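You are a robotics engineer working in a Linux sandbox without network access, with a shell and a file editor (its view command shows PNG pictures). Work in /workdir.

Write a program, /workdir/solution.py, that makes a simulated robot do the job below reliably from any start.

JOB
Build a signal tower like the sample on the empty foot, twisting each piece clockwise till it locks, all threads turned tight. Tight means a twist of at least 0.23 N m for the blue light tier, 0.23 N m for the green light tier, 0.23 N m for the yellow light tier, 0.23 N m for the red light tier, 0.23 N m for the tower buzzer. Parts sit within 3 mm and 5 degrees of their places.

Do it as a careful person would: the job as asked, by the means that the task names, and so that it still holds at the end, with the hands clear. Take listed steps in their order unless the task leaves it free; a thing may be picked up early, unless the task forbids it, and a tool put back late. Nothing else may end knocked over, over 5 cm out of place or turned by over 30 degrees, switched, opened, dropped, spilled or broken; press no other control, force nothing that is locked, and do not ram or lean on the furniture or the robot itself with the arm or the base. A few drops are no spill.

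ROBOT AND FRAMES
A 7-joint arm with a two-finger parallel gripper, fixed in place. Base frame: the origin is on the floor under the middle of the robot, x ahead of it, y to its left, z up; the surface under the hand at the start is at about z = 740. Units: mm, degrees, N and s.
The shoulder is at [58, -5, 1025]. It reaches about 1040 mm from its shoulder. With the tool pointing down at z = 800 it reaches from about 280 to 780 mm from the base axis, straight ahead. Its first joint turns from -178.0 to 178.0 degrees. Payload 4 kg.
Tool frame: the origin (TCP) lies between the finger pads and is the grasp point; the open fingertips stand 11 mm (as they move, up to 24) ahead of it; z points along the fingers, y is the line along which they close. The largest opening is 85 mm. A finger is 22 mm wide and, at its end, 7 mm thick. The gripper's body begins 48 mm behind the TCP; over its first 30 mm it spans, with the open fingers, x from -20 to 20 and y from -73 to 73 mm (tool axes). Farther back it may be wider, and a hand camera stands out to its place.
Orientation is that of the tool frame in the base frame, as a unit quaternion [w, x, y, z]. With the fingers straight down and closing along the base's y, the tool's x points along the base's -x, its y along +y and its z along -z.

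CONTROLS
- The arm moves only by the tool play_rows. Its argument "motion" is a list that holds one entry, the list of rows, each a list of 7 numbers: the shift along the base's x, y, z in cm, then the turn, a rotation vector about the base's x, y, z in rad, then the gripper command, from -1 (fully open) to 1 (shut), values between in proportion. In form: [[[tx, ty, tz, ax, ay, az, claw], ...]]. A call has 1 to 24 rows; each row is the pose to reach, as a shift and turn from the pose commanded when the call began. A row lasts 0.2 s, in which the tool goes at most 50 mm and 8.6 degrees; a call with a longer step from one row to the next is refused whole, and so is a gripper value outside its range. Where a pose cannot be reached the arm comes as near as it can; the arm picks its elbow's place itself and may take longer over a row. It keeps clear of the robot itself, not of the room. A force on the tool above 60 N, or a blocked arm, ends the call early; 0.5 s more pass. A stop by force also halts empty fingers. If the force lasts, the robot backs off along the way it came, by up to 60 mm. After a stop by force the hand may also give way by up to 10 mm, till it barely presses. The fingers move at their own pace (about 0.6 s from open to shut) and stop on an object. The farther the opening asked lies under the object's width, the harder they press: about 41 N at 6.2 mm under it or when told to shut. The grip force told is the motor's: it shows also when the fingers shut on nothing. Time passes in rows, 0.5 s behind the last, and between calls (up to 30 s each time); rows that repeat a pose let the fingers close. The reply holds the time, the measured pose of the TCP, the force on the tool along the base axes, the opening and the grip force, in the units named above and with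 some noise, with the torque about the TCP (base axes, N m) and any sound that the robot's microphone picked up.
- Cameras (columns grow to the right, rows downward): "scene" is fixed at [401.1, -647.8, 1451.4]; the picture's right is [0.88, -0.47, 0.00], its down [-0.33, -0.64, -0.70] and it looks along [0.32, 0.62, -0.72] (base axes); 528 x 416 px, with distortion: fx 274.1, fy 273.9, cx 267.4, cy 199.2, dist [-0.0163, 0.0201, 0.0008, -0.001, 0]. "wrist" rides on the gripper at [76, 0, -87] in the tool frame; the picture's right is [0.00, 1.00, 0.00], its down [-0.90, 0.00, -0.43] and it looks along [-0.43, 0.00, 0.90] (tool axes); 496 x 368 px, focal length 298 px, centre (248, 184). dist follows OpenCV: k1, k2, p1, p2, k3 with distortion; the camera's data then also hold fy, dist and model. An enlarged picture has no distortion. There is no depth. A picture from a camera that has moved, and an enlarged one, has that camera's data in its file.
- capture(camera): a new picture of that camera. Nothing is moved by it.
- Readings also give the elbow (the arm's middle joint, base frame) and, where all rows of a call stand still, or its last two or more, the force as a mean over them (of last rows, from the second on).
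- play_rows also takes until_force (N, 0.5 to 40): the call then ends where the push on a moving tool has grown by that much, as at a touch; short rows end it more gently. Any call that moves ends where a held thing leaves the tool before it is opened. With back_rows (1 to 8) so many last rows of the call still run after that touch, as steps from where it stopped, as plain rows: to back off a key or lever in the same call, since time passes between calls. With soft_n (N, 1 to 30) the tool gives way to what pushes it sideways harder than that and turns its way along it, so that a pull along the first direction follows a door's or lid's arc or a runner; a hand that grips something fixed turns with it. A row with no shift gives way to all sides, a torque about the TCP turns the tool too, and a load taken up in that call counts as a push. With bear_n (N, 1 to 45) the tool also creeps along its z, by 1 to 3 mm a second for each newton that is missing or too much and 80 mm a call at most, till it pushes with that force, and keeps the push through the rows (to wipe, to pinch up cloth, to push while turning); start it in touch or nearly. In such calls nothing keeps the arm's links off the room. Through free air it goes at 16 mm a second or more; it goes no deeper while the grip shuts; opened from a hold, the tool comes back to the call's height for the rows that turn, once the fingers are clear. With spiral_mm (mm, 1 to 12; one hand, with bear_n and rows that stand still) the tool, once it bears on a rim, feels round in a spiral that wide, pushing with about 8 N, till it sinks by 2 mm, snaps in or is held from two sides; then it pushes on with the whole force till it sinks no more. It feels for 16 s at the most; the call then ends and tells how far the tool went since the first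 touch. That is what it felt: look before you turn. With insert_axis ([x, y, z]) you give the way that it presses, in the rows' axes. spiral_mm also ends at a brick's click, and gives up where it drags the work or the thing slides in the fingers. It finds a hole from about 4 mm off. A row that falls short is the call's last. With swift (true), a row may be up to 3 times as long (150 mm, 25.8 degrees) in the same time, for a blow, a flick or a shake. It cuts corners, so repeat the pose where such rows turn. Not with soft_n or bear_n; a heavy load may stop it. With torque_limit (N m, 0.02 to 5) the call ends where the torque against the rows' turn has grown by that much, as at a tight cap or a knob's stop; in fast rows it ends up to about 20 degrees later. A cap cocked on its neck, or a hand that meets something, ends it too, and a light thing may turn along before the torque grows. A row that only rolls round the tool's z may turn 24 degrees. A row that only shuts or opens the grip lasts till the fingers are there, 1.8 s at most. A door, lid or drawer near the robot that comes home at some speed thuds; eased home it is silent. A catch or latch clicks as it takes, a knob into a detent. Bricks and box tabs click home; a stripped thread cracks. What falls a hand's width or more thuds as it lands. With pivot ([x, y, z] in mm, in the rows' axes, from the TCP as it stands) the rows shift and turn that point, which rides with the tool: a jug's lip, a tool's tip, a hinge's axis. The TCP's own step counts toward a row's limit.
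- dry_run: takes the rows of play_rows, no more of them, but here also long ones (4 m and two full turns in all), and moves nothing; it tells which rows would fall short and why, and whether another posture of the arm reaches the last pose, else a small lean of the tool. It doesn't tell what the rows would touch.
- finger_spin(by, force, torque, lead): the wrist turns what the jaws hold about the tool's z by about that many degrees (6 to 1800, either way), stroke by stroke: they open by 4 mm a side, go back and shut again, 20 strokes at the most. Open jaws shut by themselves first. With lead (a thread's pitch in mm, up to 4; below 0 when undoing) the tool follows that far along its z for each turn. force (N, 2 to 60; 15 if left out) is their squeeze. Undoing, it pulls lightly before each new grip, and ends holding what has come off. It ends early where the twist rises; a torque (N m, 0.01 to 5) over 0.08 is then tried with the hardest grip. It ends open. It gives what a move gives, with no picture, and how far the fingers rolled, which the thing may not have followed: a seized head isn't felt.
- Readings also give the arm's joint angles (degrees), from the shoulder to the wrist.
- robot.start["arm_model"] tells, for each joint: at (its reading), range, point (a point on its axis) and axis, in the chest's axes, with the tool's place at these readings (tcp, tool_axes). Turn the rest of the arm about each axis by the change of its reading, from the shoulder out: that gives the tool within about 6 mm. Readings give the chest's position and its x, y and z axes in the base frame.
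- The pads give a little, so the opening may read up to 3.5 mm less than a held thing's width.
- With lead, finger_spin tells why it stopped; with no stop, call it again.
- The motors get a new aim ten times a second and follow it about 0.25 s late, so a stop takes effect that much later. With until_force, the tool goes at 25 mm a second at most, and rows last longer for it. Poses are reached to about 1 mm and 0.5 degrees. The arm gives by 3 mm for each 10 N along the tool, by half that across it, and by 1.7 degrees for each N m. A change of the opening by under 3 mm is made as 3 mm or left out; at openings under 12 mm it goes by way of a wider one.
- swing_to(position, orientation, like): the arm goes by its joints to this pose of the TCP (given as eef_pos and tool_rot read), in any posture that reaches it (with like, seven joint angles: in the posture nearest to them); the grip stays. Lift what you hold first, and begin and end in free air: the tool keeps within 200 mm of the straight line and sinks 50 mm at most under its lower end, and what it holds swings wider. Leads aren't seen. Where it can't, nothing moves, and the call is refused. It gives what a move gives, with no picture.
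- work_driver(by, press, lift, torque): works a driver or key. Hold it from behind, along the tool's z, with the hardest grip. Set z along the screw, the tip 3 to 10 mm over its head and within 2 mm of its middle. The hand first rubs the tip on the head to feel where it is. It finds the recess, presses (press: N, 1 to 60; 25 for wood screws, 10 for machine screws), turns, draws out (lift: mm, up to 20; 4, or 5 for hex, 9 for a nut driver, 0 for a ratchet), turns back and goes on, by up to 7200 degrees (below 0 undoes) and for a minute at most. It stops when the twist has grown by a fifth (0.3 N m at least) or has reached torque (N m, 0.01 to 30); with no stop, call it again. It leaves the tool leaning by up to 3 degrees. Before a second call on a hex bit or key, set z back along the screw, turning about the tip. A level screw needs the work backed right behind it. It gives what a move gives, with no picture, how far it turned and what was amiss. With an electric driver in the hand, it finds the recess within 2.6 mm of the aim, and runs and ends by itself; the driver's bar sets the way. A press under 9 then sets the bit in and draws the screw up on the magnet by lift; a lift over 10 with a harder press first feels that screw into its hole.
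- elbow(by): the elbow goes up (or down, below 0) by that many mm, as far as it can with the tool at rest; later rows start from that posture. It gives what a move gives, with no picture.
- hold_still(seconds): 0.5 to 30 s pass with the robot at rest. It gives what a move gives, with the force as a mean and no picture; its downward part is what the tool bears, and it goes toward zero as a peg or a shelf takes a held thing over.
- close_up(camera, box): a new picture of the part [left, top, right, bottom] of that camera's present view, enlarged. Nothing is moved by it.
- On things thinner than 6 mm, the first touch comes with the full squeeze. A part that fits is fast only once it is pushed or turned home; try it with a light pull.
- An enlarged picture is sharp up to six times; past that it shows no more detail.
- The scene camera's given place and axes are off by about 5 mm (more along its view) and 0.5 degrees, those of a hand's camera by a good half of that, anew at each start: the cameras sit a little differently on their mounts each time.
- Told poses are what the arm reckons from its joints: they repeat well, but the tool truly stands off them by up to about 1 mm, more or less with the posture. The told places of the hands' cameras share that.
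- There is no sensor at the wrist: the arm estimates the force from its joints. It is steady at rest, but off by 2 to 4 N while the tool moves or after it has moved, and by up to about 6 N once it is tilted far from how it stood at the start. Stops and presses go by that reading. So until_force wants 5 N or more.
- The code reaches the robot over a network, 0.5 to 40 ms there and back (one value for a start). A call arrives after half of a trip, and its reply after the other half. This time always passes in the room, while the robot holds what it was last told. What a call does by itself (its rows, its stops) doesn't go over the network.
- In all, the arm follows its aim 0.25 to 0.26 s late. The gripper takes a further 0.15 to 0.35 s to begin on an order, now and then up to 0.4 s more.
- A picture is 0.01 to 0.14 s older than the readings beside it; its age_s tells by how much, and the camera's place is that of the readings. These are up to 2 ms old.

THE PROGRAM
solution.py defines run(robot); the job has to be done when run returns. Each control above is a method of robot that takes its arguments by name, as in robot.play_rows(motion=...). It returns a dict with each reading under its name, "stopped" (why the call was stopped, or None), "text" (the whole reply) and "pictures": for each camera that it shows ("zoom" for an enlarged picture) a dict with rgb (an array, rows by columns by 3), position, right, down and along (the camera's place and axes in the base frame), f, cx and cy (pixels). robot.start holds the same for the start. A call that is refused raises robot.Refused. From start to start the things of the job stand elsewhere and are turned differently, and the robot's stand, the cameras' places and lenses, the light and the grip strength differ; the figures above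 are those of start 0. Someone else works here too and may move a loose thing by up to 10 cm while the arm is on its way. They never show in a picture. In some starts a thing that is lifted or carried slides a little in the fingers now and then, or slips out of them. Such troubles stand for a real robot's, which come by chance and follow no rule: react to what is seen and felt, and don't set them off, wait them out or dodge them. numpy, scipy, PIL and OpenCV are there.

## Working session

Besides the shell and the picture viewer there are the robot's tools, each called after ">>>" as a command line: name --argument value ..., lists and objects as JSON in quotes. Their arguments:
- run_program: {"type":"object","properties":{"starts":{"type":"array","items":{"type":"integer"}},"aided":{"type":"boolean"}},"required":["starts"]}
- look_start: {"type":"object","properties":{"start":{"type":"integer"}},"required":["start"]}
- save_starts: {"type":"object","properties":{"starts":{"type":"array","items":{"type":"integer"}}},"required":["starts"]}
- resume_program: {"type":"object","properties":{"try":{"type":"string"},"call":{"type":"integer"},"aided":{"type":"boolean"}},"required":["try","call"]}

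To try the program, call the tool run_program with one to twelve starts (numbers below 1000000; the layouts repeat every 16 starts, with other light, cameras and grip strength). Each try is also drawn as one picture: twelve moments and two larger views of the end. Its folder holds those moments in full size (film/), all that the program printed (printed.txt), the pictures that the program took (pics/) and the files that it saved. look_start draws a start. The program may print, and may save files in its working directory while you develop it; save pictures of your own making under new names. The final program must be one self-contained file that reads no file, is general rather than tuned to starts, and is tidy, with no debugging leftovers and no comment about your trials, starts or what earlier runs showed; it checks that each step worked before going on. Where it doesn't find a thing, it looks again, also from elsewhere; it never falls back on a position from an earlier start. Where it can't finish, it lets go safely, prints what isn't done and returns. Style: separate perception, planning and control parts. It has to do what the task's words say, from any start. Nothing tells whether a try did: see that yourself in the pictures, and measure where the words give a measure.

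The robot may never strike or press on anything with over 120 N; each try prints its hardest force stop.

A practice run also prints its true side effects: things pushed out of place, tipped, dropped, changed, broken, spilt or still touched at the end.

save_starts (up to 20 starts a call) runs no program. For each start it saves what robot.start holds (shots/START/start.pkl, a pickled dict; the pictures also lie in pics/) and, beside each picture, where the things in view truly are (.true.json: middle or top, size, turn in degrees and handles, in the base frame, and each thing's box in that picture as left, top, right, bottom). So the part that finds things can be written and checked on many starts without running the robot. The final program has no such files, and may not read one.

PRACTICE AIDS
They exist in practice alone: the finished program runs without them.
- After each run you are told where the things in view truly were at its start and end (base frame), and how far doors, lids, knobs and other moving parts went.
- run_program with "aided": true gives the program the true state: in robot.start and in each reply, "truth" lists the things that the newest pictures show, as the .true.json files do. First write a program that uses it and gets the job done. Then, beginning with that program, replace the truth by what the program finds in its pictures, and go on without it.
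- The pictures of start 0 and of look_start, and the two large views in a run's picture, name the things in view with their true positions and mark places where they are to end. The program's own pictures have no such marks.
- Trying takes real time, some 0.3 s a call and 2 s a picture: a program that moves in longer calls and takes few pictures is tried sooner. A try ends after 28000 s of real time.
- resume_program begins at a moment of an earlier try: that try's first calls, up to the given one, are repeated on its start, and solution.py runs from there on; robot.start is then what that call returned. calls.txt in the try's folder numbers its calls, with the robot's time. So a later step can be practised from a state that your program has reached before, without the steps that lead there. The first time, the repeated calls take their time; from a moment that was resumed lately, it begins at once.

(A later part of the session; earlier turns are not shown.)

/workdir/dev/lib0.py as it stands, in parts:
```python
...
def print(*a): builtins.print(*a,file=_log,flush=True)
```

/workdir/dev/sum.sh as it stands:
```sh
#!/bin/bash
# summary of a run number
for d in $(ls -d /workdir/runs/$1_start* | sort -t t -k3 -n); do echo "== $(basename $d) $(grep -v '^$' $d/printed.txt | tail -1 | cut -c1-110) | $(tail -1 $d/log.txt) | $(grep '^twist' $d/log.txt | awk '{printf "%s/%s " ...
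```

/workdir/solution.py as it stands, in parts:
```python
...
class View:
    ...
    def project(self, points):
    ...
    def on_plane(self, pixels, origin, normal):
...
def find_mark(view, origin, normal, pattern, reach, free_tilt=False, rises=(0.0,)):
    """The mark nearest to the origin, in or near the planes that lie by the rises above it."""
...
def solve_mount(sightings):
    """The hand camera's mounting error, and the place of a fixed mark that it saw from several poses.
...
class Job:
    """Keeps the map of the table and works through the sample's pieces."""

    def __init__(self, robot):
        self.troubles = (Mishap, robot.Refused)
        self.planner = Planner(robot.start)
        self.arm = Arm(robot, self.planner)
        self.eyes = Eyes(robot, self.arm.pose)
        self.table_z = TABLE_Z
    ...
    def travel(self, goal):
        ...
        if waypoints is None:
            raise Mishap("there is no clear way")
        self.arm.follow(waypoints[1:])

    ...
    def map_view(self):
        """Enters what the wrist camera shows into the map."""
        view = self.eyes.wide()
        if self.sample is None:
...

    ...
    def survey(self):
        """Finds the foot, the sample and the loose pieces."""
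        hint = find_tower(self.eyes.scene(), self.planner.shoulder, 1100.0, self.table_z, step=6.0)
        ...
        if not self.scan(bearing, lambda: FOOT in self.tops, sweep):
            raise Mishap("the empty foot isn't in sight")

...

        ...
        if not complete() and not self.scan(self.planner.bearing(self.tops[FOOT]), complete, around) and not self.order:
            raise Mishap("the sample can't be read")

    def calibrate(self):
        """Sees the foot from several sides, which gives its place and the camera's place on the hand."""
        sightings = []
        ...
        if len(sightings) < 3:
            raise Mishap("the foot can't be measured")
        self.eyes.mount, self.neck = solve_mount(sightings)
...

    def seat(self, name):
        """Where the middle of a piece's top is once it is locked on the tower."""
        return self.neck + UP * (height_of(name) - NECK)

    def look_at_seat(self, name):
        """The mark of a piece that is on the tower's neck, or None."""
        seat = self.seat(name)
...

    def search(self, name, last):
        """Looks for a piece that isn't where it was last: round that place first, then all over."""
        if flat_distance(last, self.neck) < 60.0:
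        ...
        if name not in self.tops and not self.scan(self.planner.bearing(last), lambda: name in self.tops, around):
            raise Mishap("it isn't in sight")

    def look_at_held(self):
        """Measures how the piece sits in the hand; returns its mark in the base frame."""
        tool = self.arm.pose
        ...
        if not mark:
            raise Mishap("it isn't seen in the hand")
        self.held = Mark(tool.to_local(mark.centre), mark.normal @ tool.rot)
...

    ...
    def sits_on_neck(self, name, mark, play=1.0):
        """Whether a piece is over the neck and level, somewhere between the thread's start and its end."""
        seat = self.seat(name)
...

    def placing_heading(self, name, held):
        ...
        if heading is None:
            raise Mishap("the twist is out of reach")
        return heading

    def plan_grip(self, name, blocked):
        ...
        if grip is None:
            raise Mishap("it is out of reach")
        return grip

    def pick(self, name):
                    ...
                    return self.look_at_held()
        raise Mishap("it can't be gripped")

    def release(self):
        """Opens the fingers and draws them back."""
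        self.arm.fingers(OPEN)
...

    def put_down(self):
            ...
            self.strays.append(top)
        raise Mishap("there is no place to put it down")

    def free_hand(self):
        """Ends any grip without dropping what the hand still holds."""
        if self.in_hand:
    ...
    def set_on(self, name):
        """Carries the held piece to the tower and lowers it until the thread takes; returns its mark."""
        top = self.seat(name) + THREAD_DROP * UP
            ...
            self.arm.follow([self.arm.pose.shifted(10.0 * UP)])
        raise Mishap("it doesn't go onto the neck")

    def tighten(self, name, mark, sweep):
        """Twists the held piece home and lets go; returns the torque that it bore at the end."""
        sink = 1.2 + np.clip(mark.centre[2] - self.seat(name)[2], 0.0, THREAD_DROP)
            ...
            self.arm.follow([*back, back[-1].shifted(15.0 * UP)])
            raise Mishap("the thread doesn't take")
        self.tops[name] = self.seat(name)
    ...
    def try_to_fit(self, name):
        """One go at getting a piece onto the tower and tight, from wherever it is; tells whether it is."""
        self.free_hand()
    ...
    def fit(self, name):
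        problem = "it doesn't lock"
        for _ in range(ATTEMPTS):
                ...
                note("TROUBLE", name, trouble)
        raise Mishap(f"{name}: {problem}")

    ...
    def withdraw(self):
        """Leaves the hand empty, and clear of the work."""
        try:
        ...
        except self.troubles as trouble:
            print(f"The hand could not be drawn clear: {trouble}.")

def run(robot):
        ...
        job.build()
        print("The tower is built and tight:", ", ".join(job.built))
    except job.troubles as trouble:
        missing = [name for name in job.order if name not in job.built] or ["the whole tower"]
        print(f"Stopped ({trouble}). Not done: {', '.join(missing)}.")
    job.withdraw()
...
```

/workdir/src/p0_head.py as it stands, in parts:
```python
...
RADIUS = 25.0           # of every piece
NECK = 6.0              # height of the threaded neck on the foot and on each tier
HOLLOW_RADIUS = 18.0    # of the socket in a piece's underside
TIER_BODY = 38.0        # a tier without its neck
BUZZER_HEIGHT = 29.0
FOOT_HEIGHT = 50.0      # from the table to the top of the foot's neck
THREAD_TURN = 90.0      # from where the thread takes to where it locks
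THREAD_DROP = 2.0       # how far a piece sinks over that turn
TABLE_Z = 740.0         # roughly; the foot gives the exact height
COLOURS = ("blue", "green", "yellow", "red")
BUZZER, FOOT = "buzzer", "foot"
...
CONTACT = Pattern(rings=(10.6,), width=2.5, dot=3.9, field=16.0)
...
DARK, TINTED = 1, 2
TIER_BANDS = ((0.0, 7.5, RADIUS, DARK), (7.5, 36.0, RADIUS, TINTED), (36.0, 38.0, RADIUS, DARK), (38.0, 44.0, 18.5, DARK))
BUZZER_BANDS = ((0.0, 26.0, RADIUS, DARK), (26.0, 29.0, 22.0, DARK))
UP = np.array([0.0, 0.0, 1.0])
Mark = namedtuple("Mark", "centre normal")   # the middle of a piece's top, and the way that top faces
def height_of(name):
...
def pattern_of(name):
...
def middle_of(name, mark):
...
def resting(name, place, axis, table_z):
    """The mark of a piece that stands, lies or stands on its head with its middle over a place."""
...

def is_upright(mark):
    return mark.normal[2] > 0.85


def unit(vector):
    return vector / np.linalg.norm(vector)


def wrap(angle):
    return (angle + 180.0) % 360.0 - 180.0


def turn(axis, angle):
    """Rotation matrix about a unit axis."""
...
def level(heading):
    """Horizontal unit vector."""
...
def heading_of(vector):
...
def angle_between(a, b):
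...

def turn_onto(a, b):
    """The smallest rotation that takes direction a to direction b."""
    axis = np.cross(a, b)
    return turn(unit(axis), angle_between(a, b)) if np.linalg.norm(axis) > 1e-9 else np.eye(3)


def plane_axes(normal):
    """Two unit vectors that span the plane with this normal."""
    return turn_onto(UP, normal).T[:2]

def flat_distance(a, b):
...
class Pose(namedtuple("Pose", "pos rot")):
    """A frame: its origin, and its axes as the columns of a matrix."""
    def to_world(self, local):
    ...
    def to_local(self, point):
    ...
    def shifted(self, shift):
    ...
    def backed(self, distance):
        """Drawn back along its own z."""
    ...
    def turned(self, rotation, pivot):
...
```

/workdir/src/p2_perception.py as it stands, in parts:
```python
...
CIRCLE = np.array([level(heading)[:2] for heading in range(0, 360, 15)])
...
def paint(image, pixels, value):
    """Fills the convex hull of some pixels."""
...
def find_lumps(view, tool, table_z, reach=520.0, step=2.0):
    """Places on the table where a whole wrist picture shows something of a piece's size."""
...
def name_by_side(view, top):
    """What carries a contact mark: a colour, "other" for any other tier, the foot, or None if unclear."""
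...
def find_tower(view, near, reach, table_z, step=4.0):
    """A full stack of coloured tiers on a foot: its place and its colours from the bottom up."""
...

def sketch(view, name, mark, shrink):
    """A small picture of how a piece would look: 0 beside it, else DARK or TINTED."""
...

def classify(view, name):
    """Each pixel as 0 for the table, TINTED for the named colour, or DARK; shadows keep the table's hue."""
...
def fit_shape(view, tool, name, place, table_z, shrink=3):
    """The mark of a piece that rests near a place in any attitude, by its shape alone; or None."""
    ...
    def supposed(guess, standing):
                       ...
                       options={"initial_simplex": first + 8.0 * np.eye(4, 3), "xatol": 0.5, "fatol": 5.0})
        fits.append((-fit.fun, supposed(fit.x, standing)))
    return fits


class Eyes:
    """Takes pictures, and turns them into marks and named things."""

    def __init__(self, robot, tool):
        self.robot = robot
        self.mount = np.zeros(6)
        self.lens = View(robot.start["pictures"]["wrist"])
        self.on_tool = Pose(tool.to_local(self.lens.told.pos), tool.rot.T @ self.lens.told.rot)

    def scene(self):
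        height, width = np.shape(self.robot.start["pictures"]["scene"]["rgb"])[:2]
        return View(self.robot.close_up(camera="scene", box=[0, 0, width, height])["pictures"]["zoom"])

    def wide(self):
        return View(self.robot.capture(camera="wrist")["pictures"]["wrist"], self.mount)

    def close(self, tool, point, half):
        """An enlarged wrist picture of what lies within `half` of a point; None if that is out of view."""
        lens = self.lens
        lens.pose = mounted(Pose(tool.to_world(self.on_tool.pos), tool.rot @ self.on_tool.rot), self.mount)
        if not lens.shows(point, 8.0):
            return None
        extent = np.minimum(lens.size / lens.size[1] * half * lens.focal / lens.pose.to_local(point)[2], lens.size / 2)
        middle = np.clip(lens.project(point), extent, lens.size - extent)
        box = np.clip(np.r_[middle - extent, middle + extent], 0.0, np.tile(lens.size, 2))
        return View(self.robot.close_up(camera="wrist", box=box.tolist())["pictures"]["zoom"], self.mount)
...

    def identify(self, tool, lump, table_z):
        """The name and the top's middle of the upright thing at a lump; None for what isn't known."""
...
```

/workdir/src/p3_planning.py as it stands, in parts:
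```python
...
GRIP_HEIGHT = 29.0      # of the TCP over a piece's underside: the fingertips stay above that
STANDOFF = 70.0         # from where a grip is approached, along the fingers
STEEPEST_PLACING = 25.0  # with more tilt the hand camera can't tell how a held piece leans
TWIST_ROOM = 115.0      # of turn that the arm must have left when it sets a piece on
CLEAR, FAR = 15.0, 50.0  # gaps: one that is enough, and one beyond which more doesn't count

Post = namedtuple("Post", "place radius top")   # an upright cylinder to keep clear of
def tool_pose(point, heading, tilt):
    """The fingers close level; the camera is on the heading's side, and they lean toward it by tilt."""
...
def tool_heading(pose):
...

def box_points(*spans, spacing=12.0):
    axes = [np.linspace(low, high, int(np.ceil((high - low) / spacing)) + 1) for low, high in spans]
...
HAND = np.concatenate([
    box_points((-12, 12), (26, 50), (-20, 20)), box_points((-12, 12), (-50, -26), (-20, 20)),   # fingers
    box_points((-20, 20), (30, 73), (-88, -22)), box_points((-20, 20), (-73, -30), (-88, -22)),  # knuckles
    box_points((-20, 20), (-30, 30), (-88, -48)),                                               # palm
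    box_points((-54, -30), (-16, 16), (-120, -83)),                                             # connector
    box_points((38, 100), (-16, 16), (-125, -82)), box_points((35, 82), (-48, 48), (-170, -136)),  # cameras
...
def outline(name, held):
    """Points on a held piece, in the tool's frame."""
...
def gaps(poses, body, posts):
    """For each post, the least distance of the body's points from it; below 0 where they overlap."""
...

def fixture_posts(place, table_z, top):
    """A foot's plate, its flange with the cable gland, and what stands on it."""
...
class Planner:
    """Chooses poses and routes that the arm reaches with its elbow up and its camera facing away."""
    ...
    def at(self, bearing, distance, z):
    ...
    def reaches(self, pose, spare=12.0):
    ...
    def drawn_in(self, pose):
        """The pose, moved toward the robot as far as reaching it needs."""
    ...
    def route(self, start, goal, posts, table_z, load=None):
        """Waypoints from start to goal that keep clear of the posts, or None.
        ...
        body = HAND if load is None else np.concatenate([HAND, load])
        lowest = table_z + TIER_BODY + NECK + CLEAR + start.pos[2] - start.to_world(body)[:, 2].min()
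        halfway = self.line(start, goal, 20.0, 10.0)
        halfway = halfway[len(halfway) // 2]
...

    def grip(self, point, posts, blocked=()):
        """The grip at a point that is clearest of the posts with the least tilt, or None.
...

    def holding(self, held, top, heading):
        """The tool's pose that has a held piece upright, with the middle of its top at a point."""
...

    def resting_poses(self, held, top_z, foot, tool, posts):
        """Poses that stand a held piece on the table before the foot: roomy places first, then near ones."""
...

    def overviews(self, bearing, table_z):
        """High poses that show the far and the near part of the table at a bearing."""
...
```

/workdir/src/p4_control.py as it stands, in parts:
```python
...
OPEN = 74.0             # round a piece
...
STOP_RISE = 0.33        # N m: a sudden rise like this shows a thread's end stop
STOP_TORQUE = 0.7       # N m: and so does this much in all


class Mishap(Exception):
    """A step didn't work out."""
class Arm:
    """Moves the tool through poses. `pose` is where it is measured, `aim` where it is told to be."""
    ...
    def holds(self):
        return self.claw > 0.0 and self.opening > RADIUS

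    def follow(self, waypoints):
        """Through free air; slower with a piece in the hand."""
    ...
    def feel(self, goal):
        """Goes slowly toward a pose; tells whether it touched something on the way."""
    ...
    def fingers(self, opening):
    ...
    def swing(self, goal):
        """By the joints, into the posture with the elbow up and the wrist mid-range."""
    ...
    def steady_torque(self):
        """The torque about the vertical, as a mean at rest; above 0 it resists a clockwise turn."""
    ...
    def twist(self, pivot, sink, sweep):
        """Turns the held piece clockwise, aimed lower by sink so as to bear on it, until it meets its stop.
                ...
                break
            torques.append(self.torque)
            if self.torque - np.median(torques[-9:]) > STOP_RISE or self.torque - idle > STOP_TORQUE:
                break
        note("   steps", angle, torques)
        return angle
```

View /workdir/pics/m.png

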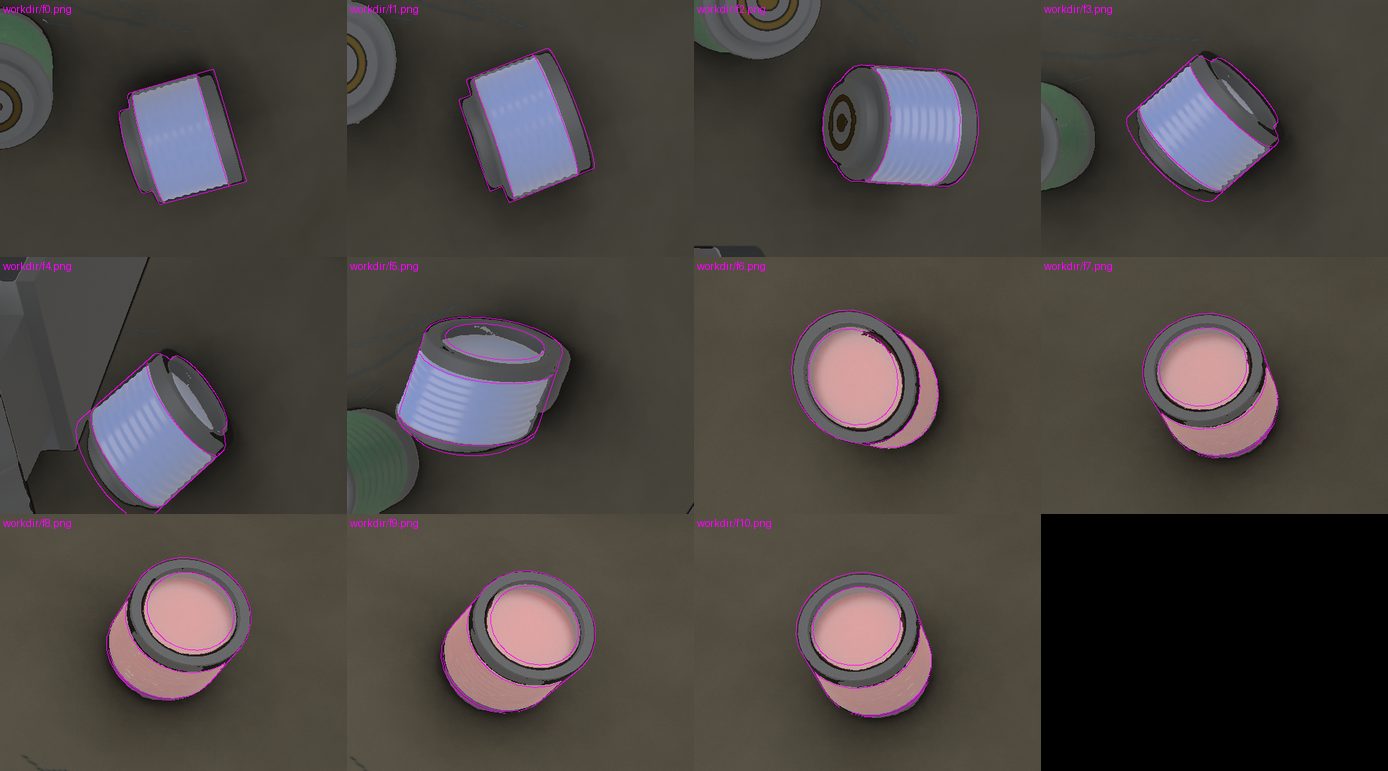

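```bash
cd /workdir && python3 - <<'E'
s=open('src/p0_head.py').read()
old=s[s.index("def turn_onto("):s.index("def plane_axes(")]
s=s.replace(old,'''def turn_onto(a, b):
    """The smallest rotation that takes direction a to direction b."""
    axis = np.cross(a, b)
    if np.linalg.norm(axis) < 1e-9:
        axis = np.cross(a, np.eye(3)[np.abs(a).argmin()])
    return turn(unit(axis), angle_between(a, b))


''')
s=s.replace('''def is_upright(mark):
    return mark.normal[2] > 0.85
''','''def is_upright(mark):
    return mark.normal[2] > 0.85


def is_lying(mark):
    return abs(mark.normal[2]) < 0.5


def flipped(name, mark):
    return Mark(mark.centre - height_of(name) * mark.normal, -mark.normal)
''')
open('src/p0_head.py','w').write(s)

s=open('src/p2_perception.py').read()
old=s[s.index("def sketch("):s.index("def classify(")]
s=s.replace(old,'''# ---- Fallen pieces --------------------------------------------------------------------

def sketch(view, name, mark, shrink):
    """A small picture of how a piece would look: 0 beside it, else DARK or TINTED."""
    image, mouth, floor = np.zeros((3, *(view.size[::-1] // shrink).astype(int)), np.uint8)
    rim = CIRCLE @ plane_axes(mark.normal)
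    underside = flipped(name, mark).centre
    eye = (view.pose.pos - underside) @ mark.normal

    def circle(height, radius):
        return view.project(underside + height * mark.normal + radius * rim) / shrink

    bands = BUZZER_BANDS if name == BUZZER else TIER_BANDS
    for low, high, radius, look in sorted(bands, key=lambda band: -abs(eye - (band[0] + band[1]) / 2)):
        paint(image, np.concatenate([circle(low, radius), circle(high, radius)]), look)
    if eye < 0.0 and name != BUZZER:
        paint(mouth, circle(0.0, HOLLOW_RADIUS), 1)
        paint(floor, circle(NECK, RADIUS), 1)
        image[mouth & floor > 0] = TINTED
    return image


''')
old=s[s.index("        fits.append((-fit.fun"):s.index("class Eyes:")]
s=s.replace(old,'''        fits.append((-fit.fun, supposed(fit.x, standing)))
    best, mark = max(fits, key=lambda fit: fit[0])
    drawn = sketch(view, name, mark, shrink)
    border = seen & (cv2.dilate(drawn, np.ones((11, 11), np.uint8)) > 0) & (drawn == 0)
    convincing = best > 0.55 * max(np.sum(drawn > 0) * patch, 1400.0) and np.sum(looks[border] > 0) < border.sum() / 2
    return mark if convincing else None


def find_fallen(view, tool, name, place, table_z, axis=None):
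    """The mark of a piece in any attitude near a place, or None.

    The shape gives its axis. Which end is the top is told by the rings where the near end is in good
    view, else by the axis known before, else by the shape.
    """
    shape = fit_shape(view, tool, name, place, table_z)
    tier_top = np.r_[place[:2], table_z + TIER_BODY + NECK]
    if shape is None or (name == BUZZER and find_mark(view, tier_top, UP, CONTACT, 26.0)):
        return None
    ends = [shape, flipped(name, shape)]
    slants = [angle_between(view.pose.pos - end.centre, end.normal) for end in ends]
    near, far = (ends[index] for index in np.argsort(slants))
    if min(slants) < 60.0 and find_mark(view, *near, pattern_of(name), 10.0, True, (0.0, -4.0, 4.0)):
        return near
    if min(slants) < 40.0:
        return far
    return ends[1] if axis is not None and shape.normal @ axis < -0.5 else shape


''')
old=s[s.index("    def identify("):]
s=s.replace(old,'''    def piece(self, tool, name, expected, table_z):
        """The mark of a piece that rests about as expected, upright or fallen; or None."""
        if is_upright(expected):
            return self.mark(tool, name, expected, rises=(0.0, 5.0))
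        middle = middle_of(name, expected)
        view = self.close(tool, middle, 55.0)
        return view and find_fallen(view, tool, name, middle, table_z, expected.normal)

    def identify(self, tool, lump, table_z, lost=None):
        """The name and the mark of the thing at a lump; None for what isn't known.

        Only the lost piece, if one is named, is also looked for in other attitudes than upright.
        """
        view = self.close(tool, lump, 55.0)
        if view is None:
            return None, None
        for name in (COLOURS[0], BUZZER):
            top, pattern = np.r_[lump[:2], table_z + height_of(name)], pattern_of(name)
            mark = find_mark(view, top, UP, pattern, 26.0) or find_mark(view, top, UP, pattern, 26.0, True, (4.0,))
            if mark and abs(mark.centre[2] - top[2]) < 20.0 and is_upright(mark):
                name = BUZZER if name == BUZZER else name_by_side(view, mark)
                return name, Mark(view.on_plane(view.project(mark.centre), UP * (table_z + height_of(name)), UP), UP)
        mark = lost and find_fallen(view, tool, lost, lump, table_z)
        return (lost, mark) if mark else (None, None)


''')
s=s.replace("class Eyes:","# ---- Taking pictures ------------------------------------------------------------------\n\nclass Eyes:")
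open('src/p2_perception.py','w').write(s)

s=open('src/p3_planning.py').read()
s=s.replace('''STEEPEST_PLACING = 25.0  # with more tilt the hand camera can't tell how a held piece leans
''','''STEEPEST_PLACING = 25.0  # with more tilt the hand camera can't tell how a held piece leans
TURNING_TILT = -30.0    # a fallen piece is taken with this tilt, and set down with a quarter turn more
''')
s=s.replace('''def box_points(''','''def grip_point(name, mark):
    if is_lying(mark):
        return flipped(name, mark).centre + RADIUS * mark.normal + (GRIP_HEIGHT - RADIUS) * UP
    return middle_of(name, mark) + (GRIP_HEIGHT - height_of(name) / 2) * UP


def box_points(''',1)
s=s.replace('''def fixture_posts(''','''def piece_post(name, mark):
    middle = middle_of(name, mark)
    if is_lying(mark):
        return Post(middle, np.hypot(RADIUS, height_of(name) / 2), middle[2] + RADIUS)
    return Post(middle, RADIUS, middle[2] + height_of(name) / 2)


def fixture_posts(''')
s=s.replace('''        lowest = table_z + TIER_BODY + NECK + CLEAR + start.pos[2] - start.to_world(body)[:, 2].min()
''','''        hang = max(pose.pos[2] - pose.to_world(body)[:, 2].min() for pose in (start, goal))
        lowest = table_z + TIER_BODY + NECK + CLEAR + hang
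''')
old=s[s.index("    def grip("):s.index("    def holding(")]
s=s.replace(old,'''    def grip_options(self, mark, bearing):
        """Costs, headings and tilts of the grips on a piece.

        A fallen piece is best taken so that it can be given a quarter turn; any other grip only fetches it.
        """
        around, tilts = bearing + np.arange(-135, 136, 15), range(0, 49, 6)
        if is_upright(mark):
            return [(8.0 * (tilt > STEEPEST_PLACING), heading, tilt) for tilt in tilts for heading in around]
        turning, fetching = around, [(45.0, heading) for heading in around]
        if is_lying(mark):
            along = heading_of(mark.normal)
            turning, fetching = [along], [(45.0, along), (45.0, along + 180), (75.0, along + 90), (75.0, along - 90)]
        return ([(0.0, heading, TURNING_TILT) for heading in turning]
                + [(cost, heading, tilt) for tilt in tilts for cost, heading in fetching])

    def grip(self, name, mark, posts, blocked=()):
        """The grip on a piece that is clearest of the posts with the least tilt, or None.

        Headings that were found blocked are shunned.
        """
        point = grip_point(name, mark)
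        best, best_cost = None, np.inf
        for cost, heading, tilt in self.grip_options(mark, self.bearing(point)):
            cost += 0.3 * abs(tilt) + 0.02 * abs(wrap(heading - self.bearing(point)))
            cost += 30.0 * sum(abs(wrap(2.0 * (heading - other))) < 80.0 for other in blocked)
            pose = tool_pose(point, heading, tilt)
            poses = [pose, pose.backed(STANDOFF / 2), pose.backed(STANDOFF), pose.shifted(40.0 * UP)]
            if cost < best_cost and all(map(self.reaches, poses)):
                lack = CLEAR + 3.0 - gaps(poses, HAND, posts)
                cost += 2.0 * np.maximum(lack, 0.0).sum() + 8.0 * np.maximum(lack - CLEAR, 0.0).sum()
                if cost < best_cost:
                    best, best_cost = pose, cost
        return best

''')
old=s[s.index("    def resting_poses("):s.index("    def overviews(")]
s=s.replace(old,'''    def rests(self, name, held, tool, foot, table_z, posts):
        """Ways to set a held piece down before the foot: the tool's pose, and the piece's mark then.

        The piece comes as near to upright as the grip allows; roomy places come first, then near ones.
        """
        def cost(place):
            room = min(flat_distance(place, post.place) - post.radius for post in posts)
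            return flat_distance(place, tool.pos) + 20.0 * max(0.0, 80.0 - room)

        def free(poses):
            return all(map(self.reaches, poses)) and np.all(gaps(poses, HAND, posts) > 8.0)

        places = sorted((self.at(self.bearing(foot) + side, distance, table_z) for side in range(-24, 25, 8)
                         for distance in (440.0, 490.0, 540.0, 590.0)), key=cost)
        normal = tool.rot @ held.normal
        sideways = level(heading_of(normal if normal[2] > -0.7 else -tool.rot[:, 2]))
        for axis, place in itertools.product((UP, sideways, -UP), places):
            rot = turn_onto(normal, axis) @ tool.rot
            for roll in (0, 45, -45, 90, -90) if angle_between(rot[:, 2], -UP) < TURNING_TILT + 96.0 else ():
                yaw = turn(UP, self.bearing(place) + roll - tool_heading(Pose(place, rot)))
                mark = resting(name, place, yaw @ axis, table_z)
                pose = Pose(mark.centre - yaw @ rot @ held.centre, yaw @ rot)
                poses = [pose, pose.shifted(STANDOFF * UP), pose.backed(45.0)]
                if is_lying(mark):
                    turning = tool_pose(grip_point(name, mark), heading_of(mark.normal), TURNING_TILT)
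                    poses += [turning, turning.backed(STANDOFF)]
                if pose.to_world(HAND)[:, 2].min() > table_z and free(poses):
                    yield pose, mark
                    break

    def lookout(self, point, roll, distance, least_tilt=0):
        """A pose with the fingers pointing at a point from a distance, as upright as can be reached."""
        poses = [tool_pose(point, self.bearing(point) + roll, tilt).backed(distance) for tilt in range(least_tilt, 46, 3)]
        return next((pose for pose in poses if self.reaches(pose, 20.0)), self.drawn_in(poses[-1]))

''')
open('src/p3_planning.py','w').write(s)

s=open('src/p4_control.py').read()
s=s.replace('''STOP_TORQUE = 0.7       # N m: and so does this much in all
''','''STOP_TORQUE = 0.7       # N m: and so does this much in all
SLIP_TORQUE = 0.3       # N m: this much for longer than a thread takes to tighten shows that the pads slip
''')
s=s.replace("self.opening > RADIUS","self.opening > 20.0")
s=s.replace('''            torques.append(self.torque)
            if self.torque - np.median(torques[-9:]) > STOP_RISE or self.torque - idle > STOP_TORQUE:
                break
''','''            torques.append(self.torque - idle)
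            slipping = len(torques) >= 28 and np.percentile(torques[-28:], 20) > SLIP_TORQUE
            if slipping or torques[-1] > STOP_TORQUE or torques[-1] - np.median(torques[-9:]) > STOP_RISE:
                break
''').replace('note("   steps", angle, torques)','note("   steps", angle, np.round(torques, 2).tolist())')
open('src/p4_control.py','w').write(s)
E
cat > src/p5_job.py <<'E'
# ======================================================================================
# The job
# ======================================================================================

ATTEMPTS = 10           # for each piece
TIGHT = 0.23            # N m, as asked
SLIDES = (0.0, -4.0, 4.0, -8.0, -12.0, -17.0, -22.0)   # how far a piece may have slid in the fingers


def note(*words):
    pass


class Job:
    """Keeps the map of the table and works through the sample's pieces."""

    def __init__(self, robot):
        self.troubles = (Mishap, robot.Refused)
        self.planner = Planner(robot.start)
        self.arm = Arm(robot, self.planner)
        self.eyes = Eyes(robot, self.arm.pose)
        self.table_z = TABLE_Z
        self.loose = {}         # name: mark, for the pieces that are neither built in nor in the hand
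        self.strays = []        # places of things without a name
        self.sample = None      # the sample's place
        self.order = []         # the pieces that it is made of, from the bottom up
        self.built = []
        self.neck = None        # the middle of the top of the tower so far; at first, of the foot
        self.in_hand = None     # the name of the piece in the hand
        self.held = None        # its mark, in the tool's frame

    # ---- Getting about ----

    def posts(self, but=None):
        posts = [piece_post(name, mark) for name, mark in self.loose.items() if name != but]
        posts += [Post(place, 30.0, self.table_z + TIER_BODY + NECK) for place in self.strays]
        if self.neck is not None:
            posts += fixture_posts(self.neck, self.table_z, self.neck[2])
        if self.sample is not None:
            top = self.table_z + FOOT_HEIGHT + len(COLOURS) * TIER_BODY + BUZZER_HEIGHT
            posts += fixture_posts(self.sample, self.table_z, top) + [Post(self.sample, RADIUS + 12.0, top)]
        return posts

    def travel(self, goal):
        load = outline(self.in_hand, self.held) if self.arm.holds() else None
        waypoints = self.planner.route(self.arm.pose, goal, self.posts(), self.table_z, load)
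        if waypoints is None:
            raise Mishap("there is no clear way")
        self.arm.follow(waypoints[1:])

    # ---- Looking ----

    def map_view(self, lost=None):
        """Enters what the wrist camera shows into the map."""
        view = self.eyes.wide()
        if self.sample is None:
            found = find_tower(view, self.arm.pose.pos, 600.0, self.table_z)
            if found:
                self.sample, self.order = found[0], found[1] + [BUZZER]
        towers = [(self.sample, self.table_z + 230.0), (self.neck, self.neck is not None and self.neck[2])]
        columns = [view.on_plane(view.project(np.r_[place[:2], z]), UP * (self.table_z + RADIUS), UP)
                   for place, top in towers if place is not None for z in np.arange(self.table_z, top, 15.0)]
        for lump in find_lumps(view, self.arm.pose, self.table_z):
            places = [middle_of(name, mark) for name, mark in self.loose.items()]
            nearest = min((flat_distance(lump, place) for place in places + columns), default=np.inf)
            if nearest < 16.0 or flat_distance(lump, self.planner.shoulder) > 950.0:
                continue
            wanted = lost if lost not in self.loose and nearest > 35.0 else None
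            name, mark = self.eyes.identify(self.arm.pose, lump, self.table_z, wanted)
            note("lump", lump, name, mark and (*mark,))
            if name in self.built or (name == FOOT and self.neck is not None):
                continue
            place = middle_of(name, mark) if mark else lump
            self.strays = [other for other in self.strays if flat_distance(other, place) > 45.0]
            if name == FOOT:
                self.neck = mark.centre
            elif name is not None:
                self.loose[name] = mark
            elif nearest > 45.0:
                self.strays.append(place)

    def scan(self, bearing, views, done, lost=None):
        """Looks over the table beside a bearing, far (row 0) or near (row 1), until done() holds."""
        for side, row in views:
            if abs(bearing + side) < 135.0 and not done():
                self.travel(self.planner.overviews(bearing + side, self.table_z)[row])
                self.map_view(lost)
        return done()

    def survey(self):
        """Finds the foot, the sample and the loose pieces."""
        hint = find_tower(self.eyes.scene(), self.planner.shoulder, 1100.0, self.table_z, step=6.0)
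        bearing = self.planner.bearing(hint[0] if hint else self.arm.pose.pos)
        note("hint", hint)
        self.arm.swing(self.planner.overviews(bearing, self.table_z)[0])
        sweep = [(side, 0) for side in (0, 14, -14, -35, -60, -85, -48, 7, 35, 60, 85)]
        if not self.scan(bearing, sweep, lambda: self.neck is not None):
            raise Mishap("the empty foot isn't in sight")
        around = [(20, 0), (-20, 0), (-20, 1), (20, 1), (45, 1), (45, 0), (0, 0), (-45, 0), (-45, 1)]
        self.scan(self.planner.bearing(self.neck), around, lambda: self.order and set(self.order) <= set(self.loose))
        if not self.order:
            raise Mishap("the sample can't be read")

    def calibrate(self):
        """Sees the foot from several sides, which gives its place and the camera's place on the hand."""
        sightings = []
        for roll, distance, tilt in ((0, 220, 0), (0, 80, 42), (-90, 80, 36), (-90, 70, 0), (0, 70, 0), (90, 70, 0),
                                     (90, 80, 36)):
            self.travel(self.planner.lookout(self.neck, roll, distance, tilt))
            view = self.eyes.close(self.arm.pose, self.neck, 40.0)
            mark = view and find_mark(view, self.neck, UP, CONTACT, 20.0, rises=(0.0, 6.0, -6.0))
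            if mark:
                sightings.append((view.told, view.pose.to_local(mark.centre)))
        if len(sightings) < 5:
            raise Mishap("the foot can't be measured")
        self.eyes.mount, self.neck = solve_mount(sightings)
        self.table_z = self.neck[2] - FOOT_HEIGHT
        self.loose = {name: resting(name, mark.centre, UP, self.table_z) for name, mark in self.loose.items()}
        note("mount", self.eyes.mount[:3], np.degrees(self.eyes.mount[3:]), self.neck)

    def seat(self, name):
        """Where the middle of a piece's top is once it is locked on the tower."""
        return self.neck + UP * (height_of(name) - NECK)

    def look_at_seat(self, name):
        """The mark of a piece that is on the tower's neck, or None."""
        seat = self.seat(name)
        self.travel(self.planner.lookout(seat, 20.0, 60.0))
        mark = self.eyes.mark(self.arm.pose, name, Mark(seat, UP), rises=(0.0, 4.0, 8.0))
        return mark if mark and np.linalg.norm(mark.centre - seat) < 18.0 else None

    def search(self, name, last):
        """Looks for a piece that isn't where it was last: round that place first, then all over."""
        mark = flat_distance(last, self.neck) < 60.0 and self.look_at_seat(name)
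        if mark:
            self.loose[name] = mark
            return
        self.travel(self.planner.lookout(np.r_[last[:2], self.table_z], 0.0, 300.0))
        self.map_view(name)
        around = [(0, 0), (22, 0), (22, 1), (-22, 1), (-22, 0), (-48, 0), (-48, 1), (0, 1), (48, 1), (48, 0)]
        if not self.scan(self.planner.bearing(last), around, lambda: name in self.loose, name):
            raise Mishap("it isn't in sight")

    def look_at_held(self):
        """Measures how the piece sits in the hand; returns its mark in the base frame."""
        tool = self.arm.pose
        expected = Mark(tool.to_world(self.held.centre), tool.rot @ self.held.normal)
        mark = self.arm.holds() and self.eyes.mark(tool, self.in_hand, expected, 16.0, SLIDES)
        if not mark:
            raise Mishap("it isn't seen in the hand")
        self.held = Mark(tool.to_local(mark.centre), mark.normal @ tool.rot)
        note("held", self.in_hand, mark.centre, np.degrees(mark.normal[:2]), "local", self.held.centre)
        return mark

    # ---- Taking and putting down ----

    def placing_heading(self, name, held):
        heading = self.planner.placing_heading(held, self.seat(name), self.posts(name))
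        if heading is None:
            raise Mishap("the twist is out of reach")
        return heading

    def plan_grip(self, name, blocked):
        mark = self.loose[name]
        if flat_distance(mark.centre, self.neck) < RADIUS:
            point = grip_point(name, mark)
            return tool_pose(point, self.placing_heading(name, Mark(UP * (point - mark.centre), -UP)), 0.0)
        grip = self.planner.grip(name, mark, self.posts(name), blocked)
        if grip is None:
            raise Mishap("it is out of reach")
        return grip

    def corrected(self, name, grip):
        """The grip, put right by a new look at the piece; None if it needs planning anew."""
        before = self.loose.pop(name)
        mark = self.eyes.piece(self.arm.pose, name, before, self.table_z)
        if mark is None or np.linalg.norm(middle_of(name, mark) - middle_of(name, before)) > 20.0:
            note("not there", mark)
            self.search(name, before.centre)
            return None
        self.loose[name] = mark
        shift = grip_point(name, mark) - grip_point(name, before)
        if np.linalg.norm(shift) > 12.0 or angle_between(mark.normal, before.normal) > (30.0 if is_upright(mark) else 8.0):
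            note("replan", *mark)
            return None
        return grip.shifted(shift)

    def pick(self, name):
        """Closes the fingers on a piece, wherever it is; returns its mark."""
        blocked = []
        for _ in range(ATTEMPTS):
            if name not in self.loose:
                self.search(name, self.arm.pose.pos)
            grip = self.plan_grip(name, blocked)
            note("grip", name, grip.pos, self.loose[name].normal, round(self.planner.roll(grip)),
                 round(np.degrees(np.arcsin(grip.rot[2, 0]))), gaps([grip], HAND, self.posts(name)).min().round())
            self.travel(grip.backed(STANDOFF))
            grip = self.corrected(name, grip)
            if grip:
                self.arm.follow([grip.backed(44.0)])
                grip = self.corrected(name, grip)
            if grip is None:
                continue
            if self.arm.feel(grip):
                missing = np.linalg.norm(self.arm.pose.pos - grip.pos)
                self.arm.follow([self.arm.pose.backed(5.0 if missing < 6.0 else 45.0)])
                note("blocked", missing)
                if missing >= 6.0:
                    blocked.append(tool_heading(grip))
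                    continue
            self.arm.fingers(0.0)
            mark = self.loose.pop(name)
            self.in_hand, self.held = name, Mark(self.arm.pose.to_local(mark.centre), mark.normal @ self.arm.pose.rot)
            if not self.arm.holds():
                raise Mishap("the fingers missed it")
            return self.look_at_held() if is_upright(mark) else mark
        raise Mishap("it can't be gripped")

    def release(self):
        """Opens the fingers and draws them back."""
        self.arm.fingers(OPEN)
        self.in_hand = self.held = None
        self.arm.follow([self.planner.drawn_in(self.arm.pose.backed(45.0))])

    def put_down(self):
        """Sets the held piece on a free place of the table, as near to upright as the grip allows."""
        rests = self.planner.rests(self.in_hand, self.held, self.arm.pose, self.neck, self.table_z, self.posts())
        for pose, mark in itertools.islice(rests, 4):
            note("put down", self.in_hand, *mark, round(self.planner.roll(pose)), round(np.degrees(np.arcsin(pose.rot[2, 0]))))
            self.travel(pose.shifted(60.0 * UP))
            self.arm.feel(pose.shifted(-6.0 * UP))
            if self.arm.pose.pos[2] < pose.pos[2] + 22.0:
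                self.loose[self.in_hand] = mark
                self.release()
                return
            self.strays.append(mark.centre)
        raise Mishap("there is no place to put it down")

    def free_hand(self):
        """Ends any grip without dropping what the hand still holds."""
        if self.in_hand:
            self.arm.fingers(0.0)
            if self.arm.holds():
                self.put_down()
            else:
                self.release()

    # ---- Building ----

    def sits_on_neck(self, name, mark, most_tilt=3.0):
        """Whether a piece is over the neck and level, somewhere between the thread's start and its end."""
        seat = self.seat(name)
        return (flat_distance(mark.centre, seat) < 4.5 and angle_between(mark.normal, UP) < most_tilt
                and -3.0 < mark.centre[2] - seat[2] < THREAD_DROP + 1.5)

    def set_on(self, name):
        """Carries the held piece to the tower and lowers it until the thread takes; returns its mark."""
        top = self.seat(name) + THREAD_DROP * UP
        heading = self.placing_heading(name, self.held)
        self.travel(self.planner.holding(self.held, top + 24.0 * UP, heading))
        for offset in ((0, 0), (0, 0), (2, 0), (-2, 0), (0, 2), (0, -2)):
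            above = top + np.r_[offset, 10.0]
            self.look_at_held()
            for _ in range(3):
                self.arm.follow([self.planner.holding(self.held, above, heading)])
                mark = self.look_at_held()
                if flat_distance(mark.centre, above) < 0.7 and angle_between(mark.normal, UP) < 1.0:
                    break
            self.arm.feel(self.arm.pose.shifted(UP * (top[2] - 5.0 - mark.centre[2])))
            mark = self.look_at_held()
            if self.sits_on_neck(name, mark):
                return mark
            note("not on", mark.centre - top)
            self.arm.follow([self.arm.pose.shifted(10.0 * UP)])
        raise Mishap("it doesn't go onto the neck")

    def tighten(self, name, mark, sweep):
        """Twists the held piece home and lets go; returns the torque that it bore at the end."""
        sink = 1.2 + np.clip(mark.centre[2] - self.seat(name)[2], 0.0, THREAD_DROP)
        angle = self.arm.twist(mark.centre, sink, sweep)
        loaded = self.arm.steady_torque()
        if not self.sits_on_neck(name, self.look_at_held(), most_tilt=7.5):
            back = [self.arm.pose.turned(turn(UP, part), mark.centre) for part in (angle / 2, angle)]
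            self.arm.follow([*back, back[-1].shifted(15.0 * UP)])
            raise Mishap("the thread doesn't take")
        self.loose[name] = Mark(self.seat(name), UP)
        self.arm.fingers(OPEN)
        torque = loaded - self.arm.steady_torque()
        note("twist", name, angle, round(torque, 2))
        self.release()
        return torque

    def try_to_fit(self, name):
        """One go at getting a piece onto the tower and tight, from wherever it is; tells whether it is."""
        self.free_hand()
        mark = self.pick(name)
        if self.sits_on_neck(name, mark):
            tight = self.tighten(name, mark, 1.5) > 1.3 * TIGHT
        elif is_upright(mark) and angle_between(self.held.normal, -UP) < STEEPEST_PLACING + 8.0:
            tight = self.tighten(name, self.set_on(name), THREAD_TURN - 5.0) > 2.0 * TIGHT
        else:
            self.put_down()
            return False
        mark = self.look_at_seat(name)
        note("placed", name, tight, mark and (mark.centre - self.seat(name), np.degrees(mark.normal[:2])))
        if not (tight and mark and self.sits_on_neck(name, mark) and mark.centre[2] < self.seat(name)[2] + 1.5):
            return False
        del self.loose[name]
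        self.built.append(name)
        self.neck = mark.centre
        return True

    def fit(self, name):
        problem = "it doesn't lock"
        for _ in range(ATTEMPTS):
            try:
                if self.try_to_fit(name):
                    return
            except self.troubles as trouble:
                problem = trouble
                note("TROUBLE", name, trouble)
        raise Mishap(f"{name}: {problem}")

    def build(self):
        self.arm.fingers(OPEN)
        self.survey()
        note({k: v.centre.round().tolist() for k, v in self.loose.items()}, self.strays, self.sample, self.order)
        self.calibrate()
        for name in self.order:
            self.fit(name)

    def withdraw(self):
        """Leaves the hand empty, and clear of the work."""
        try:
            self.free_hand()
            self.travel(self.planner.overviews(self.planner.bearing(self.arm.pose.pos), self.table_z)[1])
        except self.troubles as trouble:
            print(f"The hand could not be drawn clear: {trouble}.")


def run(robot):
    job = Job(robot)
    try:
        job.build()
        print("The tower is built and tight:", ", ".join(job.built))
    except job.troubles as trouble:
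        missing = [name for name in job.order if name not in job.built] or ["the whole tower"]
        print(f"Stopped ({trouble}). Not done: {', '.join(missing)}.")
    job.withdraw()
E
cat > src/dev_drop.py <<'E'

# ---- practice only: let some pieces fall, tumbled, the first time they are carried
import random, os
_set_on = Job.set_on
_dropped = {}
def _drop_set_on(self, name):
    rng = random.Random(int.from_bytes(os.urandom(4), "big"))
    if name not in _dropped and name in DROP:
        _dropped[name] = 1
        p = self.arm.pose
        up = self.planner.drawn_in(p.shifted(UP * 70))
        self.arm.follow([up])
        tilt = np.degrees(np.arcsin(up.rot[2, 0]))
        goal = up.turned(turn(up.rot[:, 1], rng.uniform(45, 58) - tilt), up.pos)
        note("DROP", name)
        self.arm.follow([goal])
        self.arm.fingers(OPEN)
        raise Mishap("dropped for practice")
    return _set_on(self, name)
Job.set_on = _drop_set_on
DROP = ("blue", "green", "yellow", "red", "buzzer")
E
cat > mk.sh <<'E'
#!/bin/bash
cd /workdir; cat src/p[0-9]*.py > solution.py
if [ -n "$1" ]; then cat src/dev_tail.py >> solution.py; fi
if [ -n "$1" ] && [ "$1" != dev ]; then cat src/dev_$1.py >> solution.py; fi
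python3 -c "import ast;ast.parse(open('solution.py').read())"
E
./mk.sh drop; sed -i 's/|Error|/|Error|DROP|replan|/' dev/sum.sh
python3 - <<'E'
import glob,re
# slides in the fingers seen so far
for f in sorted(glob.glob('/workdir/runs/01[5-8]*/log.txt')):
    prev=None
    for l in open(f):
        if l.startswith('grip '): prev=None
        m=re.match(r'held (\w+).*local \[(.*)\]',l)
        if m:
            v=list(map(float,m.group(2).split()))
            if prev and max(abs(a-b) for a,b in zip(v,prev))>2.5: print(f[-25:],m.group(1),prev,v)
            prev=v
E
```

```text
r/runs/016_start3/log.txt green [-0.8, 0.1, -14.4] [-0.9, -0.1, -11.0]
r/runs/016_start4/log.txt buzzer [-0.1, -0.1, 1.0] [-0.1, 0.1, 6.7]
r/runs/016_start9/log.txt yellow [1.1, -0.1, -13.2] [-1.0, 0.0, 7.5]
r/runs/016_start9/log.txt buzzer [-0.9, 0.5, 1.1] [-0.7, 0.1, 3.7]
/runs/017_start13/log.txt blue [-0.6, -0.1, -14.6] [-1.1, 0.0, -2.1]
/runs/017_start14/log.txt red [4.9, 0.6, -13.1] [1.9, 0.5, -14.1]
/runs/017_start14/log.txt buzzer [0.3, 0.2, 0.6] [-0.7, 0.2, 7.9]
/runs/017_start17/log.txt green [-1.1, 0.1, -14.6] [-0.8, 0.3, -10.9]
r/runs/017_start4/log.txt green [-1.3, -0.5, -14.2] [-1.1, 0.1, -9.7]
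r/runs/017_start4/log.txt buzzer [-0.6, 0.1, 0.9] [-0.6, 0.0, 4.1]
r/runs/017_start5/log.txt yellow [6.0, 0.3, -13.1] [1.2, 0.2, -3.5]
/runs/018_start18/log.txt green [2.8, 0.1, -13.8] [1.6, 0.4, -9.8]
/runs/018_start19/log.txt red [6.0, 0.4, -12.0] [0.3, 0.4, -14.3]
/runs/018_start20/log.txt green [0.3, 0.2, -14.1] [-0.1, 0.1, -7.8]
r/runs/018_start5/log.txt buzzer [-0.6, 0.2, 0.3] [-0.3, 0.1, 4.1]
```

>>> run_program --starts '[19,20,22,23]' --aided true

```text
start 19: the program ran to its end; ended at 184 s after 142 calls; force stops 0; side effects: none; picture: runs/019_start19/film.png
truly, at the start (base frame, mm): blue light tier middle [690.0, -56.0, 762.0], turned 83.0 degrees; green light tier middle [511.0, -31.0, 762.0], turned 146.0 degrees; yellow light tier middle [584.0, 210.0, 762.0], turned -165.0 degrees; red light tier middle [773.0, -88.0, 762.0], turned 73.0 degrees; tower buzzer middle [776.0, 77.0, 754.0], turned 50.0 degrees
truly, at the end (base frame, mm): blue light tier middle [648.0, 70.0, 806.0], turned -136.0 degrees; green light tier middle [443.0, -31.0, 762.0], turned 39.0 degrees; yellow light tier middle [584.0, 210.0, 762.0], turned -165.0 degrees; red light tier middle [774.0, -88.0, 762.0], turned 72.0 degrees; tower buzzer middle [776.0, 77.0, 754.0], turned 50.0 degrees; white light tier middle [628.0, -180.0, 762.0], turned -90.0 degrees
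Stopped (green: there is no clear way). Not done: green, yellow, red, buzzer.
The hand could not be drawn clear: there is no clear way.

start 20: the program ran to its end; ended at 99 s after 77 calls; force stops 0; side effects: tw blue is still touched; picture: runs/019_start20/film.png
truly, at the start (base frame, mm): blue light tier middle [785.0, 34.0, 762.0], turned 157.0 degrees; green light tier middle [694.0, -182.0, 762.0], turned -52.0 degrees; yellow light tier middle [611.0, -128.0, 762.0], turned -81.0 degrees; red light tier middle [877.0, 159.0, 762.0], turned 47.0 degrees; tower buzzer middle [654.0, 285.0, 754.0], turned 40.0 degrees; white light tier middle [628.0, -280.0, 762.0], turned -90.0 degrees
truly, at the end (base frame, mm): blue light tier middle [653.0, 115.0, 824.0], turned 135.0 degrees; green light tier middle [694.0, -182.0, 762.0], turned -52.0 degrees; yellow light tier middle [611.0, -128.0, 762.0], turned -81.0 degrees; red light tier middle [877.0, 159.0, 762.0], turned 47.0 degrees; tower buzzer middle [654.0, 285.0, 754.0], turned 40.0 degrees; white light tier middle [628.0, -280.0, 762.0], turned -90.0 degrees
Stopped (blue: the arm fell short). Not done: blue, green, yellow, red, buzzer.
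The hand could not be drawn clear: the arm fell short.

start 22: the program ran to its end; ended at 1431 s after 872 calls; force stops 0; side effects: none; picture: runs/019_start22/film.png
truly, at the start (base frame, mm): blue light tier middle [839.0, -224.0, 762.0], turned -69.0 degrees; green light tier middle [684.0, 146.0, 762.0], turned -15.0 degrees; yellow light tier middle [719.0, -143.0, 762.0], turned 124.0 degrees; red light tier middle [607.0, 183.0, 762.0], turned 11.0 degrees; tower buzzer middle [489.0, 244.0, 754.0], turned -25.0 degrees; white light tier middle [678.0, -230.0, 762.0], turned -90.0 degrees
truly, at the end (base frame, mm): blue light tier middle [698.0, 20.0, 806.0], turned -110.0 degrees; green light tier middle [643.0, 231.0, 762.0], turned 63.0 degrees; yellow light tier middle [719.0, -143.0, 762.0], turned 124.0 degrees; red light tier middle [607.0, 183.0, 762.0], turned 11.0 degrees; tower buzzer middle [489.0, 244.0, 754.0], turned -25.0 degrees
Stopped (green: it can't be gripped). Not done: green, yellow, red, buzzer.

start 23: the program ran to its end; ended at 63 s after 53 calls; force stops 0; side effects: none; picture: runs/019_start23/film.png
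truly, at the start (base frame, mm): blue light tier middle [77.0, -479.0, 762.0], turned -64.0 degrees; green light tier middle [322.0, -682.0, 762.0], turned 34.0 degrees; yellow light tier middle [8.0, -583.0, 762.0], turned -1.0 degrees; red light tier middle [128.0, -753.0, 762.0], turned 149.0 degrees; tower buzzer middle [442.0, -592.0, 754.0], turned 96.0 degrees
truly, at the end (base frame, mm): blue light tier middle [73.0, -364.0, 765.0], turned 3.0 degrees; green light tier middle [322.0, -682.0, 762.0], turned 34.0 degrees; yellow light tier middle [8.0, -583.0, 762.0], turned -1.0 degrees; red light tier middle [128.0, -753.0, 762.0], turned 149.0 degrees; tower buzzer middle [442.0, -592.0, 754.0], turned 96.0 degrees; white light tier middle [-130.0, -578.0, 762.0], turned 180.0 degrees
Stopped (blue: there is no clear way). Not done: blue, green, yellow, red, buzzer.
The hand could not be drawn clear: there is no clear way.
```

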